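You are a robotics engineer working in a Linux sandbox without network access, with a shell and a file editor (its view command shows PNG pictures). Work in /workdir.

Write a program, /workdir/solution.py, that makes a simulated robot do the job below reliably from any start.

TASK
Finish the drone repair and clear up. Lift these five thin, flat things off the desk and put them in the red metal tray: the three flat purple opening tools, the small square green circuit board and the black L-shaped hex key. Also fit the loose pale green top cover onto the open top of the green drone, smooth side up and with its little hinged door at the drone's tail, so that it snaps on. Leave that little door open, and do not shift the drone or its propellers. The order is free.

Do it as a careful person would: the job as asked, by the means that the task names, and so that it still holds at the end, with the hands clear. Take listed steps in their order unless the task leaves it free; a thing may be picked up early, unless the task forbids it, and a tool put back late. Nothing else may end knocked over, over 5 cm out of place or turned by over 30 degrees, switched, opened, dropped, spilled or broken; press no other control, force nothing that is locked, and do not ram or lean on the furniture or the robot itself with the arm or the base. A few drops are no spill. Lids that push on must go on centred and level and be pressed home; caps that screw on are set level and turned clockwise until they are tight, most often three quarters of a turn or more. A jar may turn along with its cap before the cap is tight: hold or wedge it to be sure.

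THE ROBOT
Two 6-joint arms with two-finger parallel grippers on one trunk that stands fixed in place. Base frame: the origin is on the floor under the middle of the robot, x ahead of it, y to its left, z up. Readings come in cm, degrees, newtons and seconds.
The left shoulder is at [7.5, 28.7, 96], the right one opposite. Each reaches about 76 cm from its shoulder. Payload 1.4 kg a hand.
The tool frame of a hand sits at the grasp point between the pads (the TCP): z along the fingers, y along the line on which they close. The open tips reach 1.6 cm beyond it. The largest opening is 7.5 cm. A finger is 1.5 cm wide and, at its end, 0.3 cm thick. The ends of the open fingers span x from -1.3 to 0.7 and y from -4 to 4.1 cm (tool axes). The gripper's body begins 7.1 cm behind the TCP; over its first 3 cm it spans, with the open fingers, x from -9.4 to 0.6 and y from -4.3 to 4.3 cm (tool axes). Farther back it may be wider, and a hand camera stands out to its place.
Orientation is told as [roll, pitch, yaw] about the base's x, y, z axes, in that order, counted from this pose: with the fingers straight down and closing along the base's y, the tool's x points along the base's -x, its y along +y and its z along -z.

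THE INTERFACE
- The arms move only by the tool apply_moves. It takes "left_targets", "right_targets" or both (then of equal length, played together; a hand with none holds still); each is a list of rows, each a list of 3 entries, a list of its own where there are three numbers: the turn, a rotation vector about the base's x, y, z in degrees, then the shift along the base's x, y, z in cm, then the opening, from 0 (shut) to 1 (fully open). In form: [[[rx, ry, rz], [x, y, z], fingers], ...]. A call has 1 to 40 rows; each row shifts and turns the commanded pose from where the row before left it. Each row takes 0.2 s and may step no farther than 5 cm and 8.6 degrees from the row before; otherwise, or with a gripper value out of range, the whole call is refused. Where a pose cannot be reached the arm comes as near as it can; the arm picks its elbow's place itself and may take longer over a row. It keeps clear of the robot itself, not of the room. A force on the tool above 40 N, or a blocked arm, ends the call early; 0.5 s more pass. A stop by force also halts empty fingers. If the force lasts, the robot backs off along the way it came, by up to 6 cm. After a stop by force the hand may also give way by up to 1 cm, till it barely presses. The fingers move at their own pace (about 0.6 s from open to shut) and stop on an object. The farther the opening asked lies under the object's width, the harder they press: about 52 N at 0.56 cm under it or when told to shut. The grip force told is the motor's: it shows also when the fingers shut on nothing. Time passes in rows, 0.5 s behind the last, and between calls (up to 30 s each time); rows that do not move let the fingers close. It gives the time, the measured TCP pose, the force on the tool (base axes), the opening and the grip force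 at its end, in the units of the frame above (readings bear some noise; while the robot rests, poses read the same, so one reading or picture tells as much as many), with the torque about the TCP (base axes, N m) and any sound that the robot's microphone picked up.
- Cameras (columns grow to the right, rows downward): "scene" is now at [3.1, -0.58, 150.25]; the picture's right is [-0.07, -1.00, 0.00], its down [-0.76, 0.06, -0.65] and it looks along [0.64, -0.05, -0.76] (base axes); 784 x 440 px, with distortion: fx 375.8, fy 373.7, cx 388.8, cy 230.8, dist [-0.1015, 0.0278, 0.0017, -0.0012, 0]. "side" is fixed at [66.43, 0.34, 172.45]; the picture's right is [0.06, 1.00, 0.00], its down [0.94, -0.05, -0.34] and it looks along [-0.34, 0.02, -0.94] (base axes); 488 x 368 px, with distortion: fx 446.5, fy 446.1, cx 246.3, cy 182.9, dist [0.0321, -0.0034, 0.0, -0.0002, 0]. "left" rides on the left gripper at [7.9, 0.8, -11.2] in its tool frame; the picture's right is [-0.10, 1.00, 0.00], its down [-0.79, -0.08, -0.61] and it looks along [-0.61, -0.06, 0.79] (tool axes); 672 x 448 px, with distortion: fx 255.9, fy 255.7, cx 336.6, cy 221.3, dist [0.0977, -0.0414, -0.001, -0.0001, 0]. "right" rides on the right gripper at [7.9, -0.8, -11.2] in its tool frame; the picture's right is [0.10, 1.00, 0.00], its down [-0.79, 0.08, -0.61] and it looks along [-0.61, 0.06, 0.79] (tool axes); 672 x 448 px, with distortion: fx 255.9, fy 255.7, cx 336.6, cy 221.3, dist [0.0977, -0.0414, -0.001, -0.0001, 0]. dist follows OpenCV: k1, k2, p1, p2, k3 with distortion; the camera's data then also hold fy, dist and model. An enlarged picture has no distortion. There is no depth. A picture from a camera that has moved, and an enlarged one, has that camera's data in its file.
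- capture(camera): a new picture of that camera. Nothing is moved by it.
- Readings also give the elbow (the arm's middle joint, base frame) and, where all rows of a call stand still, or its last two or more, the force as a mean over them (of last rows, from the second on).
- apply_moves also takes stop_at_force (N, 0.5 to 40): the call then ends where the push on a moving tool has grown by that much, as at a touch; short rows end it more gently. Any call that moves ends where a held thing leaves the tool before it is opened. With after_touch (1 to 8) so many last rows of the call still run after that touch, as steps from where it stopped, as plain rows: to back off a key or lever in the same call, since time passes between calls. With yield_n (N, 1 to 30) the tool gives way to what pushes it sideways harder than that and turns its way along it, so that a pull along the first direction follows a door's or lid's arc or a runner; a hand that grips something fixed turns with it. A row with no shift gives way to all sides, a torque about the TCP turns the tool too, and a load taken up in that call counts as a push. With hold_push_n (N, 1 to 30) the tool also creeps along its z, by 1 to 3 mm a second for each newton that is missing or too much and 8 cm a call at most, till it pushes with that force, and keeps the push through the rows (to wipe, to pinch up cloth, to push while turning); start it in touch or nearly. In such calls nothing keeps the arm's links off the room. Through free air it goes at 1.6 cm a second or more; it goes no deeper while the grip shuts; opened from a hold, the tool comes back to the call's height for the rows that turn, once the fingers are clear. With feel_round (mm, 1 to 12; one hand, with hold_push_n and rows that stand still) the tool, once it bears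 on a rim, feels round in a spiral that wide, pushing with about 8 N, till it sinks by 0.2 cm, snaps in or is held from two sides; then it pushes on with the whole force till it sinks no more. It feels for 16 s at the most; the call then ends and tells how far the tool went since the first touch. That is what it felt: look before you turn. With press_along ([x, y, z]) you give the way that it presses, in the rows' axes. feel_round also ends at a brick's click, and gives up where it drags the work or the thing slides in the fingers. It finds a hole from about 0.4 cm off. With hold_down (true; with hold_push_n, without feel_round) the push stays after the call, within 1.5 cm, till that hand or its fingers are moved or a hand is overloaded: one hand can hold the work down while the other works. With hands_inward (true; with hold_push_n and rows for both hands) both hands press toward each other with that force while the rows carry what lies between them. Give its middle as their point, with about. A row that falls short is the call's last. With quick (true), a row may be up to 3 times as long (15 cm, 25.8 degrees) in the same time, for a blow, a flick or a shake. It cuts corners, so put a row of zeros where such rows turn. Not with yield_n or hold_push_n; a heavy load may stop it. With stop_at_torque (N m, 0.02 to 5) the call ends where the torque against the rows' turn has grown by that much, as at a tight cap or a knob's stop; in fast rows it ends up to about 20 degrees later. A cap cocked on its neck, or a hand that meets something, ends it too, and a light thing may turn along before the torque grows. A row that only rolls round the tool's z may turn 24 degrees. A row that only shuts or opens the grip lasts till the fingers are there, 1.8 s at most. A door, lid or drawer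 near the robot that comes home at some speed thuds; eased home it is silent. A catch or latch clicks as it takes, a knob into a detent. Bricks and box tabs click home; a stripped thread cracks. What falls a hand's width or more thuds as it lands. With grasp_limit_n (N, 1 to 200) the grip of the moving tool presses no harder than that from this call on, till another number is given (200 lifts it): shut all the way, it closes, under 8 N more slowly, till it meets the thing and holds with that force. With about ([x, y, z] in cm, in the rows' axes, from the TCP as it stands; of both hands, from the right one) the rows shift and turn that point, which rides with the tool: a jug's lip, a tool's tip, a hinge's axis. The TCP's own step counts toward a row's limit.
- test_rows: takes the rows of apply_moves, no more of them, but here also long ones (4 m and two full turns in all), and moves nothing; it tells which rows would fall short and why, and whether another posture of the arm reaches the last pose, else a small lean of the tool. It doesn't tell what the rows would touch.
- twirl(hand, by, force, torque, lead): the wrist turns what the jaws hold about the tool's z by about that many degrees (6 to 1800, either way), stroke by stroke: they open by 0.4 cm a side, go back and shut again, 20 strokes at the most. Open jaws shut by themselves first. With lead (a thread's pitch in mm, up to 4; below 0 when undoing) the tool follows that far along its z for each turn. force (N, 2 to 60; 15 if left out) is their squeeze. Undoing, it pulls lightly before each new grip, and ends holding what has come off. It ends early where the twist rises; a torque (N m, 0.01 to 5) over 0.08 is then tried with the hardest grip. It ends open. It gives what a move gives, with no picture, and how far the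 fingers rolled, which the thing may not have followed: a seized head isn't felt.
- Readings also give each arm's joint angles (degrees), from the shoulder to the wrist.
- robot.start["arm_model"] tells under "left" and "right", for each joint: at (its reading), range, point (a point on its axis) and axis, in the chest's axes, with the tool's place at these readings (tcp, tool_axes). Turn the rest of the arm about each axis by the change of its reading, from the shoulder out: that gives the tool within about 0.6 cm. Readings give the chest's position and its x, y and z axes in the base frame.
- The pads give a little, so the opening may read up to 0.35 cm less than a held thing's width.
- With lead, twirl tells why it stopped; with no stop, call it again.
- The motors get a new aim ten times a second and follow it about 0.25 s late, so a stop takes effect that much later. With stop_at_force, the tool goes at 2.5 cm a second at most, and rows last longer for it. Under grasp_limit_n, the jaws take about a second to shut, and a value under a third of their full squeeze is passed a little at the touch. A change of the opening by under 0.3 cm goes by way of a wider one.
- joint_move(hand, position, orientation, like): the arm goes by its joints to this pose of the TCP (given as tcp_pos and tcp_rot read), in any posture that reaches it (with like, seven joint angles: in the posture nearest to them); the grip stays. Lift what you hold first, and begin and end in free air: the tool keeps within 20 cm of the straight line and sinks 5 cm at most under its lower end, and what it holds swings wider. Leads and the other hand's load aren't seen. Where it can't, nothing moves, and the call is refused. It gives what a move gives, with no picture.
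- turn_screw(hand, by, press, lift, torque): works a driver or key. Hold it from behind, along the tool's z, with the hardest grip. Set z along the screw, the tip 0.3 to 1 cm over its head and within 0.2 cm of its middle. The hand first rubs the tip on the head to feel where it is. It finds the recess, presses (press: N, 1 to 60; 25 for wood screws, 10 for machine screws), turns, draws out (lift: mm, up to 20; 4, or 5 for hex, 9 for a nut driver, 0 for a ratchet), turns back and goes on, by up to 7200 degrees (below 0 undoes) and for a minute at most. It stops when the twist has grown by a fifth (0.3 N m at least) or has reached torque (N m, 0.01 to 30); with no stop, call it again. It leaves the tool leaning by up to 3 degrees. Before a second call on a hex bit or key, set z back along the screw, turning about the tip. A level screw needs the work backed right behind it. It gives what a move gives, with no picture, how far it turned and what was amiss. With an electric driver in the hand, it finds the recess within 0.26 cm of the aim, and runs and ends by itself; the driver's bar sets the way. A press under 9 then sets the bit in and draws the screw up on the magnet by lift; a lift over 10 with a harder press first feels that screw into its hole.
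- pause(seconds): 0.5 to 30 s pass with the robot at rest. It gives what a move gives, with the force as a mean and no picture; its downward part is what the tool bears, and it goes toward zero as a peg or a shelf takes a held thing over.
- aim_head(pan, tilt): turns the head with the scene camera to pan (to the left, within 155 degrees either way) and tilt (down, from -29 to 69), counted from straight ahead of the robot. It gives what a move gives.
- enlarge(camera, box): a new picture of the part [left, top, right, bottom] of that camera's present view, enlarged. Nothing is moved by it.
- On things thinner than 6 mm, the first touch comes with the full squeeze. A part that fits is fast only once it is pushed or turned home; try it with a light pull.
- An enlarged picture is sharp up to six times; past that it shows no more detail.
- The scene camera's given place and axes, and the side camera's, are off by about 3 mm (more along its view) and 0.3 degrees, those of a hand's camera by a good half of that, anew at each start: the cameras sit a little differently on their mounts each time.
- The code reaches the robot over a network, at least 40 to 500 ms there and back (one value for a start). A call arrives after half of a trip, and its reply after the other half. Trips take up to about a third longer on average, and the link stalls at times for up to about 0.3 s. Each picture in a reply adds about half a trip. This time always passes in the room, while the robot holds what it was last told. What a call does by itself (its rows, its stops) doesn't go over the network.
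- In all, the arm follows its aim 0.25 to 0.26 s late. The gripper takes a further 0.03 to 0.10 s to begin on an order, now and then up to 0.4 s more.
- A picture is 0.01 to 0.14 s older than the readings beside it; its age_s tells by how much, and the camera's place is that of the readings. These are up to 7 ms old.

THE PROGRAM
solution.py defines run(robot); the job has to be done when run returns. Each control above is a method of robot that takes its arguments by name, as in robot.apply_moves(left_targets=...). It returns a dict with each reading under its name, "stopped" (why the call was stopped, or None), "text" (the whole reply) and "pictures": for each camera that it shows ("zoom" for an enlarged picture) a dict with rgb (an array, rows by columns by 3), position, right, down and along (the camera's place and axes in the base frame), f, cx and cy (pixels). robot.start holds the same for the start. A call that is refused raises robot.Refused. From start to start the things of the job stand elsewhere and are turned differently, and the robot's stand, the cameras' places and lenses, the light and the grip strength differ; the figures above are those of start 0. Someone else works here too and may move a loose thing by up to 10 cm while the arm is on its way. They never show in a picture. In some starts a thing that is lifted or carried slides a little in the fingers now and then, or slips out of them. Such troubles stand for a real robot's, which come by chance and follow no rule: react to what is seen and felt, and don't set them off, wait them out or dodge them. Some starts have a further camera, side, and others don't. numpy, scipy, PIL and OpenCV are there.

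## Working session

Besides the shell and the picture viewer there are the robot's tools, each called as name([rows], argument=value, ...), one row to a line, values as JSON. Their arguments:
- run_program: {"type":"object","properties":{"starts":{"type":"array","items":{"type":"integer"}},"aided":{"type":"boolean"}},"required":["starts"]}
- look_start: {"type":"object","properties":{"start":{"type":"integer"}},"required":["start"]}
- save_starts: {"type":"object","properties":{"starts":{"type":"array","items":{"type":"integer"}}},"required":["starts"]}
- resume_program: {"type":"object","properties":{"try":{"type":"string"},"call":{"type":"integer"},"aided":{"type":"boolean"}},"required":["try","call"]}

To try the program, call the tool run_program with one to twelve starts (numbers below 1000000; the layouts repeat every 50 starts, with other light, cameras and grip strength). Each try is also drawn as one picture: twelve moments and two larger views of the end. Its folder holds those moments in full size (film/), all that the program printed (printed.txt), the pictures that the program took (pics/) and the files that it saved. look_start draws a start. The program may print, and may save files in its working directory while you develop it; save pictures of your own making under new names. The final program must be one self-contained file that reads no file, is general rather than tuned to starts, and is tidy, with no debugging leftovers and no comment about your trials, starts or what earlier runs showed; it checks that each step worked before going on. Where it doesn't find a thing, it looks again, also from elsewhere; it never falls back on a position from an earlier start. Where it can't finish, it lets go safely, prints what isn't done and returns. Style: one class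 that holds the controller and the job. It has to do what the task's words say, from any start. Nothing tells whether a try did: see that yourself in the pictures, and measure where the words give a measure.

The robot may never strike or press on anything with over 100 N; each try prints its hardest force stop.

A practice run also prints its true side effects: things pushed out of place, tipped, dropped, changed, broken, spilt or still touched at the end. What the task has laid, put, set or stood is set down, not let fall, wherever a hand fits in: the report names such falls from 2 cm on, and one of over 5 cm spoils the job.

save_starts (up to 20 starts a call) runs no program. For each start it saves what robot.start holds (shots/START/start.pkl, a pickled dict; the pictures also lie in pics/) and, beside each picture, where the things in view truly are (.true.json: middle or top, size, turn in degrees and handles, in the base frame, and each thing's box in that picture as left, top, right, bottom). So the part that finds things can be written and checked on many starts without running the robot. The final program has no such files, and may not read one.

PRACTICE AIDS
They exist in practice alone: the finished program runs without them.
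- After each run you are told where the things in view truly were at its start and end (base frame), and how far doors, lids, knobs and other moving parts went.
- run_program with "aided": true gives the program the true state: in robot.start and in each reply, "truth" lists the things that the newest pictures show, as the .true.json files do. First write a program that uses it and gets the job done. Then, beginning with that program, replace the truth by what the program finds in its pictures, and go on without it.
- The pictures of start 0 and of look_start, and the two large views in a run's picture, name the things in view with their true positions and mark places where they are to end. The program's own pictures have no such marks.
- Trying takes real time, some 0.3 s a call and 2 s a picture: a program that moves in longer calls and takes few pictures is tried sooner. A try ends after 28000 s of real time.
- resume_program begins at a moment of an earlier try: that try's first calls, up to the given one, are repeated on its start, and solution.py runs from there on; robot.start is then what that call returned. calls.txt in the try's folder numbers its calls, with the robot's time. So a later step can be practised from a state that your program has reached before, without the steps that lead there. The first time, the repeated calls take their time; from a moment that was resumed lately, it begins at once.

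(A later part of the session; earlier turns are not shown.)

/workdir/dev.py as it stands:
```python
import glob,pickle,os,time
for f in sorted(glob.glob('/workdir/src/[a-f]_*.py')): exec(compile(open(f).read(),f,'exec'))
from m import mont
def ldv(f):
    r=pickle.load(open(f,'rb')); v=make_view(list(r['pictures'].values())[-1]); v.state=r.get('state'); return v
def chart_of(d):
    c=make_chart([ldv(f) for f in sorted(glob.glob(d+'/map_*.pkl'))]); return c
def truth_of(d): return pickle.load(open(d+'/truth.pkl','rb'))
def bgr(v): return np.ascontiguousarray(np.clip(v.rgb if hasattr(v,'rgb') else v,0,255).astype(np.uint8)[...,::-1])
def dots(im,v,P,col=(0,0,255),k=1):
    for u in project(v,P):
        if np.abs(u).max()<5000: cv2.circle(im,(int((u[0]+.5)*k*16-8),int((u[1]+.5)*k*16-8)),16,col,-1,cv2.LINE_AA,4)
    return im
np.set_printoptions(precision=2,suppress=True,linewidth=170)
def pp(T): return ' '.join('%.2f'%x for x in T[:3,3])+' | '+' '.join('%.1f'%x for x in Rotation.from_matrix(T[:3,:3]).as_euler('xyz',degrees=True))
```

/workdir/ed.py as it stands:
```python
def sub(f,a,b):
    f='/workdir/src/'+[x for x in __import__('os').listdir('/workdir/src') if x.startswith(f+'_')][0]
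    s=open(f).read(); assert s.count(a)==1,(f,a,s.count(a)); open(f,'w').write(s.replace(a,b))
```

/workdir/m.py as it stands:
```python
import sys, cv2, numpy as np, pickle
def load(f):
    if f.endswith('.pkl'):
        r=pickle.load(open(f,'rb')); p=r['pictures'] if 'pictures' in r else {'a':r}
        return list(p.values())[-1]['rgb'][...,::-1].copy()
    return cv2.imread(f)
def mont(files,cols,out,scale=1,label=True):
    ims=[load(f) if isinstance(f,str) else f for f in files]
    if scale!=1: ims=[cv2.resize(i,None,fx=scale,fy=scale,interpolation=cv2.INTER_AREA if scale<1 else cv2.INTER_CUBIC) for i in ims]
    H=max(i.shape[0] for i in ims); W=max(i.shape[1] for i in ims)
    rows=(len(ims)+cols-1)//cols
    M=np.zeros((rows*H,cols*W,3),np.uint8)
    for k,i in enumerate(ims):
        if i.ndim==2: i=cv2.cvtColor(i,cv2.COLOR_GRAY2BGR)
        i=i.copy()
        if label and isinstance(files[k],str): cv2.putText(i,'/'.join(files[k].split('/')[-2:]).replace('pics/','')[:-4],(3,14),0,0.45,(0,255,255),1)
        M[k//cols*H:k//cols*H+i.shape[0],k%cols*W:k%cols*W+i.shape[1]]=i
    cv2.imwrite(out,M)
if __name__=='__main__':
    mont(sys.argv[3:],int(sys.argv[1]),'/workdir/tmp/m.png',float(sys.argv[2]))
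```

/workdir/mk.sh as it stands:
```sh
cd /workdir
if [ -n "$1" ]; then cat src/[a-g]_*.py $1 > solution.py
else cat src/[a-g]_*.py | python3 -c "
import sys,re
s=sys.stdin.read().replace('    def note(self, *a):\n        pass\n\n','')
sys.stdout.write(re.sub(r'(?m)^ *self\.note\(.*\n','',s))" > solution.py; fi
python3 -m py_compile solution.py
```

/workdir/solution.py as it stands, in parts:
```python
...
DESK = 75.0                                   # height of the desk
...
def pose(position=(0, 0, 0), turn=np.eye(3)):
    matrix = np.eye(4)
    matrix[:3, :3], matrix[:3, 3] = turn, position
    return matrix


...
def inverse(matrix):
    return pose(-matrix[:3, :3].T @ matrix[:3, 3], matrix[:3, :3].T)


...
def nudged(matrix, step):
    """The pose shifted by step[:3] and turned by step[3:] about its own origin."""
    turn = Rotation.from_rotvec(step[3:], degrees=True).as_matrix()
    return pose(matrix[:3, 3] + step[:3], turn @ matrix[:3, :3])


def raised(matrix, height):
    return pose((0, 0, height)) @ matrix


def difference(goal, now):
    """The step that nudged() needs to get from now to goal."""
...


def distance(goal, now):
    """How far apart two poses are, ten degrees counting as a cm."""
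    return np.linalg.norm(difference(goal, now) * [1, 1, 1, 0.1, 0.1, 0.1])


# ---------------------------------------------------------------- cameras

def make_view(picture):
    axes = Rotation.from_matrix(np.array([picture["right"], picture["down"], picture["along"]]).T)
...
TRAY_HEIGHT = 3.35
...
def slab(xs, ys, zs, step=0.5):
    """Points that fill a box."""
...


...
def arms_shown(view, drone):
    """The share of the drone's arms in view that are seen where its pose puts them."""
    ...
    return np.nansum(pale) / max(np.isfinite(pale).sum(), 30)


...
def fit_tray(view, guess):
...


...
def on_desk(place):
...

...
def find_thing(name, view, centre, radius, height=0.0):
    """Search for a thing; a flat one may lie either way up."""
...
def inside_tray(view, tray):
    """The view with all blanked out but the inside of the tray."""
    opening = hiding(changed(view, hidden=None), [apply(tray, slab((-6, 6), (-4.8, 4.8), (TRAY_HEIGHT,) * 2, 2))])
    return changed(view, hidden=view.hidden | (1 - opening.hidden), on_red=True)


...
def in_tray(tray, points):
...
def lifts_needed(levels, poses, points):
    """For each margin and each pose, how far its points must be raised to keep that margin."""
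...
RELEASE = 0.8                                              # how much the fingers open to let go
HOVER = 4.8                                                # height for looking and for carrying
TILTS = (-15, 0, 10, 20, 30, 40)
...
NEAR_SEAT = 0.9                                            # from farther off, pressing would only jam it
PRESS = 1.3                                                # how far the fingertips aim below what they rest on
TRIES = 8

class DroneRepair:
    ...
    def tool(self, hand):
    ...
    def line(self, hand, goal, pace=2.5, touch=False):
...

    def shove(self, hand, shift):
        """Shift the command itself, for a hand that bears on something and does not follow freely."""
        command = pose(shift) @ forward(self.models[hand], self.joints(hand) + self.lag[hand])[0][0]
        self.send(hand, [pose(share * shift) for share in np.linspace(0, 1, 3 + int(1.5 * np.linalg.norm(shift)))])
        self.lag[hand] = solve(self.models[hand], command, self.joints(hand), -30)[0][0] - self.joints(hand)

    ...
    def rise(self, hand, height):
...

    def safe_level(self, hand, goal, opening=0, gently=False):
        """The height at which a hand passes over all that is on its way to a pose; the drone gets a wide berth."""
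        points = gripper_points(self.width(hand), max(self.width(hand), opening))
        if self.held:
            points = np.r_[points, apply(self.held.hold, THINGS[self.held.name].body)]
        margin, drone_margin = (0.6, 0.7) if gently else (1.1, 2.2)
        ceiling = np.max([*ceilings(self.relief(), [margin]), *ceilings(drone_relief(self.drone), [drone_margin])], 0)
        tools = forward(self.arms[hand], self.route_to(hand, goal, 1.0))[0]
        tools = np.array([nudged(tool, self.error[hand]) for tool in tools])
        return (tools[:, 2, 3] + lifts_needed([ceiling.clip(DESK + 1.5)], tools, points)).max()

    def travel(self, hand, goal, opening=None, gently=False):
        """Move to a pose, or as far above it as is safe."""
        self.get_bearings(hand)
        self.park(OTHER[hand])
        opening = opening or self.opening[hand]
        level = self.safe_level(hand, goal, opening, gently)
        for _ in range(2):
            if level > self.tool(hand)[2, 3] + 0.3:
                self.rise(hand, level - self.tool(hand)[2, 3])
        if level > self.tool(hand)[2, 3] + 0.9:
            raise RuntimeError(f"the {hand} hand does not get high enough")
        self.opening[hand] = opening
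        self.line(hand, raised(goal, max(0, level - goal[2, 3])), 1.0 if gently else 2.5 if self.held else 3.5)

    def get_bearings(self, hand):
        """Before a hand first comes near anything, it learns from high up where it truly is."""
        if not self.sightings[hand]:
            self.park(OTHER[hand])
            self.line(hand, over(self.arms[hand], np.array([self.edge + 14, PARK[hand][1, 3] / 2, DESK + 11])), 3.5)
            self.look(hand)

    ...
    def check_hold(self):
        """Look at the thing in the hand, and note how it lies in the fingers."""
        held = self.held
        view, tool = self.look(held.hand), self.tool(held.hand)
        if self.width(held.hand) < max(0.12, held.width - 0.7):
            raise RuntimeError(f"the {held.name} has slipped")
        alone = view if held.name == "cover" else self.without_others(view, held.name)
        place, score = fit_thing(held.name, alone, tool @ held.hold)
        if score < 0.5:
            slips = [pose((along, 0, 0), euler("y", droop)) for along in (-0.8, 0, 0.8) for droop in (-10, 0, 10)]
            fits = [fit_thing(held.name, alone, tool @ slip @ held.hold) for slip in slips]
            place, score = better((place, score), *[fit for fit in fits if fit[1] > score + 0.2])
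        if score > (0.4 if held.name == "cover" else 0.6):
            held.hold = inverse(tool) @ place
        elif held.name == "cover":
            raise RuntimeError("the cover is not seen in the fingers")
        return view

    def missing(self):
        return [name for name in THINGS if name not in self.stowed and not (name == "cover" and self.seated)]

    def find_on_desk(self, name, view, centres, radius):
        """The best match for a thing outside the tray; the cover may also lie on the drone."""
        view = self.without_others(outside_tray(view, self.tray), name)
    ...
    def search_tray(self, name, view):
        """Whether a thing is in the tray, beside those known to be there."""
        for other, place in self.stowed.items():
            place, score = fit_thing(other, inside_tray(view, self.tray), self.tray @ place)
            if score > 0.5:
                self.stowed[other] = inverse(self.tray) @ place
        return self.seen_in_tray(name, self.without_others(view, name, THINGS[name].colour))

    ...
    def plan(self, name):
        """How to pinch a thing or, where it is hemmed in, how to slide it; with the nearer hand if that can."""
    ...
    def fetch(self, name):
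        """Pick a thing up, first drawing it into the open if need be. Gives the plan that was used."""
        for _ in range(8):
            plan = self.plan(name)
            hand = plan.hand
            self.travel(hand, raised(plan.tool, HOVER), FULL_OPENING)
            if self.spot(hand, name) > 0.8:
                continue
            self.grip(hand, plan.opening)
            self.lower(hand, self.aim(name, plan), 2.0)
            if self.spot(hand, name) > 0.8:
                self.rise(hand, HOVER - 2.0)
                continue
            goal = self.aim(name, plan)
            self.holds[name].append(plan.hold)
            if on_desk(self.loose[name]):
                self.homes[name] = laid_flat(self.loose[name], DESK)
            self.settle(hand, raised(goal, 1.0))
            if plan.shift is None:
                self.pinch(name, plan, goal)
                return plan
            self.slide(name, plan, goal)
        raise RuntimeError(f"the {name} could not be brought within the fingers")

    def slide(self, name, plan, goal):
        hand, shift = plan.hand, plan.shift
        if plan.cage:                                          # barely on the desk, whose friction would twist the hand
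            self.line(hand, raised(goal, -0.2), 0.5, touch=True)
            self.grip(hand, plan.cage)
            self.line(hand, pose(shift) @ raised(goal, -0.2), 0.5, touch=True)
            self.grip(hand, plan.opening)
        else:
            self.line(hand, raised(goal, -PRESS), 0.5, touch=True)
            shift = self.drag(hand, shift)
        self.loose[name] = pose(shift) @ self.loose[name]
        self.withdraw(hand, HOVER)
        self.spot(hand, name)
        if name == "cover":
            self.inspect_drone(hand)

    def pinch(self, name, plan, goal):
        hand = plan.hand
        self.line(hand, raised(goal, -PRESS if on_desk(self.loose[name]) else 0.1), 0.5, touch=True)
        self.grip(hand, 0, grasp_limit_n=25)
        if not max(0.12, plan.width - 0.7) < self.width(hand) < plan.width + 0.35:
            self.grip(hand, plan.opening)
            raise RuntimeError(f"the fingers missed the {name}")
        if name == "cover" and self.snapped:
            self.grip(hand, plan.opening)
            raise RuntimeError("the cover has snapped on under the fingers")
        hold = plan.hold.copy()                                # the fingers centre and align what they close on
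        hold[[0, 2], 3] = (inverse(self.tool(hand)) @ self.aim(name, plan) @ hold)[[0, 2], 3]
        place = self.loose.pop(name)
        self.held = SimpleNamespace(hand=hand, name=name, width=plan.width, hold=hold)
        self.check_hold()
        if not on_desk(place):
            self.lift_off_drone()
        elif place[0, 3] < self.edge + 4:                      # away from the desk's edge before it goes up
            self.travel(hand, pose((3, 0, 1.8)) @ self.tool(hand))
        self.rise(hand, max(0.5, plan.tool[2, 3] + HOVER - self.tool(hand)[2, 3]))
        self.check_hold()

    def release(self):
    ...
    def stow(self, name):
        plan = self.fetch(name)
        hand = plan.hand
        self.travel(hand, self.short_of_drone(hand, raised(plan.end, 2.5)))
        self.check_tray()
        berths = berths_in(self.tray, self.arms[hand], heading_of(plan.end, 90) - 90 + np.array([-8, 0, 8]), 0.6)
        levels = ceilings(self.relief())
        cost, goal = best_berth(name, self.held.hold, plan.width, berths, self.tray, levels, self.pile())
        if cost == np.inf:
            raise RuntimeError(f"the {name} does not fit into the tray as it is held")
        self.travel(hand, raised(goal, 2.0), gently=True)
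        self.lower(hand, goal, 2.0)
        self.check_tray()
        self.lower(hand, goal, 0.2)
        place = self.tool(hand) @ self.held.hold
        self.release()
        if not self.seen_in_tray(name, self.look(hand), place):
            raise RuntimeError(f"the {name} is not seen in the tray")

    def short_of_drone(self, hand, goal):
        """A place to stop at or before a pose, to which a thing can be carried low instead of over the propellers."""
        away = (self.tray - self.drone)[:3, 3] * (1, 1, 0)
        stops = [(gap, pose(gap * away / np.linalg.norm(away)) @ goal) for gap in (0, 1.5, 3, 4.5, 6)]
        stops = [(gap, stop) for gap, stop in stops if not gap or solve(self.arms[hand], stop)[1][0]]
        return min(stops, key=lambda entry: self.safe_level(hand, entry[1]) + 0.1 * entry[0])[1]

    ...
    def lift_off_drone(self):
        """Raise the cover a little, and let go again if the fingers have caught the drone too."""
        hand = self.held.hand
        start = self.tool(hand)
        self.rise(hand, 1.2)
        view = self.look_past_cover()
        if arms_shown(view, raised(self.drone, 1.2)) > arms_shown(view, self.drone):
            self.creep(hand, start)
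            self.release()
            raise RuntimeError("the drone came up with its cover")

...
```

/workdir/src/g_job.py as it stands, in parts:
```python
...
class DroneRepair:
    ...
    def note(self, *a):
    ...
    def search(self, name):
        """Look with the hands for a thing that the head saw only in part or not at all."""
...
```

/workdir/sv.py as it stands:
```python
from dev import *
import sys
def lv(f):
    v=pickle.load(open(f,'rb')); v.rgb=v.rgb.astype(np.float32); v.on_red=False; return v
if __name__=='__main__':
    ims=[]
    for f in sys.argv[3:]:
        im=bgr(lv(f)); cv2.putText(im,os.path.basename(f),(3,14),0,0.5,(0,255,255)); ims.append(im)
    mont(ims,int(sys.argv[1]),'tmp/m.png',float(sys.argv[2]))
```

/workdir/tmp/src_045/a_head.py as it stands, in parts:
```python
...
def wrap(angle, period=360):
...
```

View /workdir/tmp/m.png

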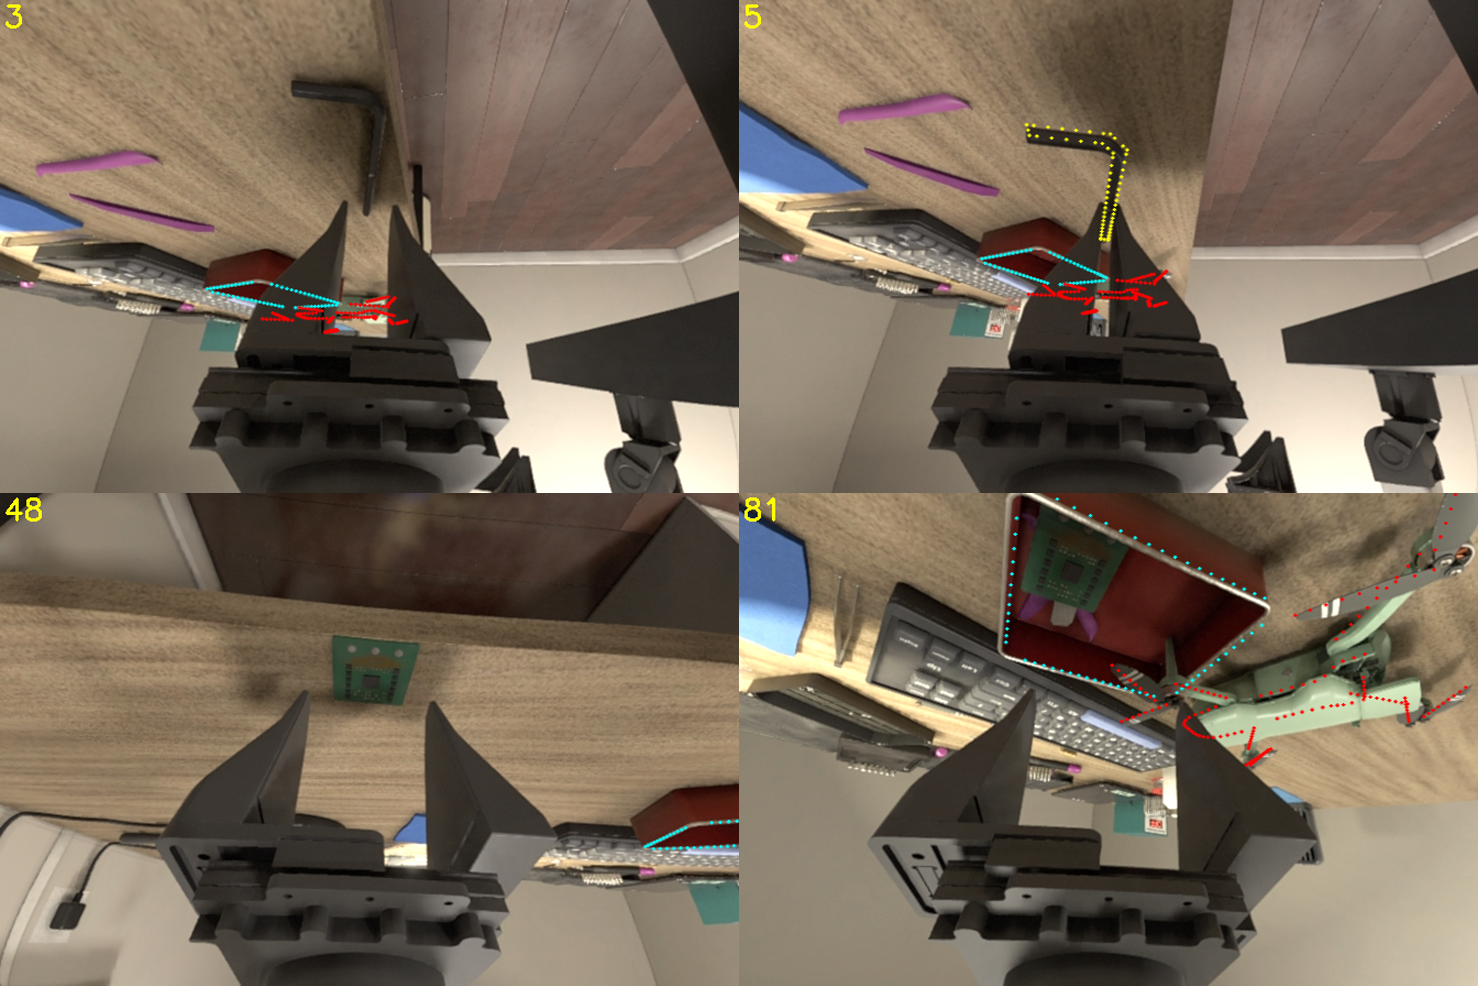

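```bash
cd /workdir && cat > t66.py <<'E'
from dev import *
import re,glob
num=r'\[(\S+) (\S+) (\S+) \| (\S+) (\S+) (\S+)\] F \[(\S+), (\S+), (\S+)\]'
R=[]
for d in sorted(glob.glob('runs/04[5-9]*_start*')):
    L=open(d+'/log.txt').read().splitlines()
    for a,b in zip(L,L[1:]):
        m=re.search(r'touch (\D+) '+num,a)
        if not m: continue
        t=np.array(list(map(float,m.groups()[1:])))
        if t[2]>77.5: continue
        n=re.search(r'shut \D+ (\S+) '+num,b)
        s=np.array(list(map(float,n.groups()[1:]))) if n else None
        mv=np.linalg.norm((s-t)[:2]) if n else 9
        R.append((mv,d[5:],m.group(1),t,s,n and n.group(1)))
for r in sorted(R,key=lambda r:-r[0])[:16]: print('%.2f %-13s %-11s x%.0f y%.0f tilt %3.0f skew %3.0f h %4.0f F'%(r[0],r[1],r[2],r[3][0],r[3][1],r[3][4],wrap(r[3][3]-180),r[3][5]),r[3][6:],'w',r[5],None if r[4] is None else (r[4]-r[3])[:3].round(2))
F=np.array([r[3][8] for r in R]); M=np.array([min(r[0],1.5) for r in R]); T=np.abs([r[3][4] for r in R])
for lo,hi in ((0,7),(7,9),(9,12),(12,30)):
    for a,b in ((0,5),(5,16),(16,50)):
        k=(F>=lo)&(F<hi)&(T>=a)&(T<b); print('F',lo,hi,'tilt',a,b,'n',k.sum(),'move %.2f max %.2f'%(M[k].mean(),M[k].max()) if k.any() else '')
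E
python t66.py
```

```text
9.00 045_start68   pry tool    x52 y-21 tilt  10 skew   0 h -135 F [4.6 0.9 6.7] w None None
9.00 047_start86   hex key     x31 y-25 tilt   0 skew   0 h   73 F [-7.  -3.1 21.9] w None None
1.91 046_start72   board       x38 y-26 tilt  20 skew   0 h  158 F [-3.9 -0.7 17.4] w 4.29 [1.91 0.   0.04]
1.68 047_start82   board       x37 y-30 tilt  20 skew   0 h  179 F [-7.3 -0.4 18.8] w 4.28 [ 1.68 -0.04  0.01]
1.11 046_start75   board       x41 y-29 tilt  20 skew   0 h -149 F [-4.7  0.5 11.9] w 4.28 [ 1.1   0.15 -0.01]
0.84 045_start66   pry tool    x46 y-13 tilt  10 skew  -0 h  169 F [-6.1 -1.7  7.4] w 0.00 [0.75 0.38 0.43]
0.82 046_start69   board       x49 y-26 tilt  10 skew   0 h  180 F [1.1 0.7 8.7] w 4.29 [ 0.82  0.09 -0.02]
0.73 047_start86   board       x34 y-40 tilt  10 skew   0 h  160 F [-4.2  0.7 15.1] w 4.30 [ 0.68 -0.27  0.01]
0.70 047_start89   wedge       x55 y-15 tilt  20 skew   3 h  -83 F [-1.8 -0.7  7. ] w 1.57 [-0.68 -0.15 -0.05]
0.58 047_start117  wedge       x45 y-16 tilt  30 skew   0 h  175 F [-4.2 -1.  12.1] w 1.63 [ 0.53  0.24 -0.03]
0.57 047_start82   hex key     x36 y-12 tilt  30 skew  -0 h -107 F [-7.3 -5.3 16.1] w 0.50 [ 0.54  0.19 -0.02]
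0.55 047_start101  pry tool    x52 y-6 tilt  19 skew   0 h -173 F [-2.7 -1.4  8.3] w 0.76 [ 0.44  0.33 -0.02]
0.38 045_start68   pry tool    x51 y-21 tilt  20 skew  -0 h -134 F [-0.4  0.5  8.3] w 0.76 [ 0.37 -0.1   0.  ]
0.38 045_start64   case opener x55 y-27 tilt  20 skew   0 h  158 F [-3.  -1.1  7. ] w 2.03 [0.38 0.05 0.  ]
0.38 045_start68   board       x52 y-27 tilt  10 skew   0 h -168 F [4.3 1.1 8.2] w 4.30 [ 0.38 -0.04 -0.03]
0.37 047_start112  pry tool    x56 y-14 tilt -15 skew   1 h   86 F [-6.9 -1.9  6.5] w 0.79 [0.37 0.01 0.02]
F 0 7 tilt 0 5 n 10 move 0.15 max 0.22
F 0 7 tilt 5 16 n 16 move 0.23 max 1.50
F 0 7 tilt 16 50 n 11 move 0.20 max 0.35
F 7 9 tilt 0 5 n 13 move 0.12 max 0.33
F 7 9 tilt 5 16 n 19 move 0.22 max 0.84
F 7 9 tilt 16 50 n 19 move 0.23 max 0.70
F 9 12 tilt 0 5 n 13 move 0.14 max 0.37
F 9 12 tilt 5 16 n 13 move 0.11 max 0.17
F 9 12 tilt 16 50 n 4 move 0.45 max 1.11
F 12 30 tilt 0 5 n 8 move 0.28 max 1.50
F 12 30 tilt 5 16 n 5 move 0.21 max 0.73
F 12 30 tilt 16 50 n 5 move 0.86 max 1.50
```

```bash
cd /workdir && cp -r src tmp/src_047 && cat > tmp/e2.py <<'E'
from ed import sub
sub('a','''    return np.linalg.norm(difference(goal, now) * [1, 1, 1, 0.1, 0.1, 0.1])
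''','''    return np.linalg.norm(difference(goal, now) * [1, 1, 1, 0.1, 0.1, 0.1])


def median_pose(poses):
    return nudged(poses[0], np.median([difference(other, poses[0]) for other in poses], axis=0))
''')
sub('g','''PRESS = 1.3                                                # how far the fingertips aim below what they rest on
''','')
sub('g','''    def shove(self, hand, shift):''','''    def touch_down(self, hand, goal):
        """Set the fingertips firmly on what is there, by aiming below it; less so near the shoulder, where it is stiff."""
        reach = np.linalg.norm((goal[:3, 3] - self.arms[hand].points[0])[:2])
        self.line(hand, raised(goal, -np.interp(reach, (24, 44), (0.6, 1.3))), 0.5, touch=True)

    def shove(self, hand, shift):''')
sub('g','''by aiming below it; less so near the shoulder, where it is stiff."""''','''by aiming below it; less so where the arm is short and stiff."""''')
sub('g','''            self.line(hand, raised(goal, -PRESS), 0.5, touch=True)
''','''            self.touch_down(hand, goal)
''')
sub('g','''        self.line(hand, raised(goal, -PRESS if on_desk(self.loose[name]) else 0.1), 0.5, touch=True)
''','''        if on_desk(self.loose[name]):
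            self.touch_down(hand, goal)
        else:                                                  # any lower, the fingers would catch the drone too
            self.line(hand, raised(goal, 0.25), 0.5, touch=True)
''')
sub('g','''    def safe_level(self, hand, goal, opening=0, gently=False):
        """The height at which a hand passes over all that is on its way to a pose; the drone gets a wide berth."""''',
'''    def safe_way(self, hand, goal, opening=0, gently=False):
        """A hand's poses on its way to a goal, each just high enough for what is there; the drone gets a wide berth."""''')
sub('g','''        return (tools[:, 2, 3] + lifts_needed([ceiling.clip(DESK + 1.5)], tools, points)).max()
''','''        tools[:, 2, 3] += lifts_needed([ceiling.clip(DESK + 1.5)], tools, points)[0]
        return tools
''')
sub('g','level = self.safe_level(hand, goal, opening, gently)','level = self.safe_way(hand, goal, opening, gently)[:, 2, 3].max()')
sub('g','self.safe_level(hand, entry[1]) + 0.1','self.safe_way(hand, entry[1])[:, 2, 3].max() + 0.1')
sub('g','''    def get_bearings(self, hand):''','''    def carry(self, hand, goal):
        """Travel with a thing, keeping it low over the desk for as long as nothing is in its way."""
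        way = self.safe_way(hand, goal)
        low = way[np.maximum.accumulate(way[:, 2, 3]) < way[0, 2, 3] + 1]
        if len(low) > 3:
            self.travel(hand, low[-2])
            self.note('low', self.tool(hand) @ self.held.hold)
        self.travel(hand, goal)

    def get_bearings(self, hand):''')
sub('g','self.travel(hand, self.short_of_drone(hand, raised(plan.end, 2.5)))','self.carry(hand, self.short_of_drone(hand, raised(plan.end, 2.5)))')
sub('g','''        elif place[0, 3] < self.edge + 4:                      # away from the desk's edge before it goes up
            self.travel(hand, pose((3, 0, 1.8)) @ self.tool(hand))
        self.rise(hand, max(0.5, plan.tool[2, 3] + HOVER - self.tool(hand)[2, 3]))
        self.check_hold()
''','''        inward = 3 * (place[0, 3] < self.edge + 4)             # away from the desk's edge
        self.travel(hand, pose((inward, 0, 1.8)) @ self.tool(hand))
        self.check_hold()
''')
sub('g','width=plan.width, hold=hold)','width=plan.width, hold=hold, seen=[])')
sub('g','''        if score > (0.4 if held.name == "cover" else 0.6):
            held.hold = inverse(tool) @ place
        elif held.name == "cover":
            raise RuntimeError("the cover is not seen in the fingers")
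        return view
''','''        hold = inverse(tool) @ place
        if held.name != "cover":
            held.hold = hold if score > 0.6 else held.hold
        elif score > 0.4:                                      # the drone's rim behind it can mislead a single look
            held.seen = [hold] + [earlier for earlier in held.seen[:2] if distance(earlier, hold) < 0.5]
            held.hold = median_pose(held.seen)
        else:
            raise RuntimeError("the cover is not seen in the fingers")
        return view
''')
sub('g','''        if arms_shown(view, raised(self.drone, 1.2)) > arms_shown(view, self.drone):
''','''        if arms_shown(view, self.drone) < min(0.85, 2 * arms_shown(view, raised(self.drone, 1.2))):
''')
sub('g','''        """Whether a thing is in the tray, beside those known to be there."""
''','''        """Whether a thing is in the tray, beside those known to be there."""
        tray, score = fit_tray(view, self.tray)
        if score < 0.4:
            return False
        self.tray = tray
''')
sub('f','slab((-6, 6), (-4.8, 4.8), (TRAY_HEIGHT,) * 2, 2)','slab((-5.9, 5.9), (-4.7, 4.7), (TRAY_HEIGHT,) * 2, 2)')
sub('f','HOVER = 4.8                                                # height for looking and for carrying','HOVER = 4.8                                                # height for looking at a thing')
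E
PYTHONPATH=. python tmp/e2.py && sh mk.sh && awk 'length>120 {print FNR": "length}' solution.py; cat > t67.py <<'E'
# search-in-tray offline: hex key false matches in 82, and true finds elsewhere
from sv import *
import re,glob
def test(d,n,name):
    v=lv(f'{d}/l{n:02d}.v'); tray,s=fit_tray(v,v.tray)
    p,sc=find_thing(name,inside_tray(v,tray),tray[:3,3],9,0.6)
    return '%d:tray %.2f sc %.2f %s'%(n,s,sc,p is not None and bool(in_tray(tray,p[:3,3])))
d='runs/047_start82'
ns=[int(re.search(r'L(\d+)',l).group(1)) for l in open(d+'/log.txt') if 'in tray hex key' in l and float(l.split()[6])>0.4]
print([test(d,n,'hex key') for n in ns])
for d,n,name in (('042_start15',6,'hex key'),('042_start2',6,'hex key'),('042_start5',6,'hex key'),('047_start117',13,'wedge'),('044_start60',52,'wedge'),('041_start52',21,'pry tool'),('039_start57',13,'wedge'),('042_start15',43,'case opener'),('042_start5',35,'case opener'),('042_start5',42,'board')):
    print(d,name,test('runs/'+d,n,name))
E
python t67.py
```

```text
['6:tray 0.84 sc 0.55 False', '7:tray 0.69 sc 0.50 False', '8:tray 0.85 sc 0.59 False', '22:tray 0.73 sc 0.45 False', '63:tray 0.86 sc 0.51 True', '64:tray 0.86 sc 0.55 False', '65:tray 0.83 sc 0.58 False', '68:tray 0.91 sc 0.48 True', '69:tray 0.92 sc 0.47 True', '77:tray 0.95 sc 0.57 True', '78:tray 0.74 sc 0.45 True', '79:tray 0.99 sc 0.41 False', '81:tray 0.86 sc 0.55 False']
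042_start15 hex key 6:tray 0.88 sc 0.82 True
042_start2 hex key 6:tray 0.81 sc 0.85 True
042_start5 hex key 6:tray 0.89 sc 0.84 True
047_start117 wedge 13:tray 0.92 sc 0.97 True
044_start60 wedge 52:tray 0.91 sc 0.77 True
041_start52 pry tool 21:tray 0.78 sc 0.84 True
039_start57 wedge 13:tray 0.85 sc 0.75 True
042_start15 case opener 43:tray 0.54 sc 0.74 True
042_start5 case opener 35:tray 0.89 sc 0.65 True
042_start5 board 42:tray 0.90 sc 1.02 True
```

```bash
cd /workdir && PYTHONPATH=. python - <<'E'
from ed import sub
sub('g','if score > (0.5 if expected is None else 0.35)','if score > (0.62 if expected is None else 0.35)')
E
sh mk.sh xdbg.py; cat x19.py
```

```text
class Y(X):
    dropped=False
    def missing(s): return [n for n in super().missing() if n=='cover']
    def travel(s,h,goal,opening=None):
        if s.held and not s.dropped and np.linalg.norm((goal-s.tool(h))[:2,3])>6:
            s.dropped=True
            share=np.random.default_rng(int(s.drone[0,3]*1000)).uniform(0.35,1.0)
            real=s.line
            def line(hh,g,pace=2.5,touch=False):
                if np.linalg.norm((g-s.tool(h))[:2,3])<6: return real(hh,g,pace,touch)
                p=s.route_to(hh,g,pace); s.follow(hh,p[:max(1,int(share*len(p)))])
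                s.note('DROP',share,s.tool(h)@s.held.hold); s.held=None; s.grip(h,7.5)
                raise RuntimeError('dropped on purpose')
            s.line=line
            try: super().travel(h,goal,opening)
            finally: del s.line
        super().travel(h,goal,opening)
def run(robot):
    s=Y(robot); s.run(); print('snapped',s.snapped,'t',s.state['t'])
```

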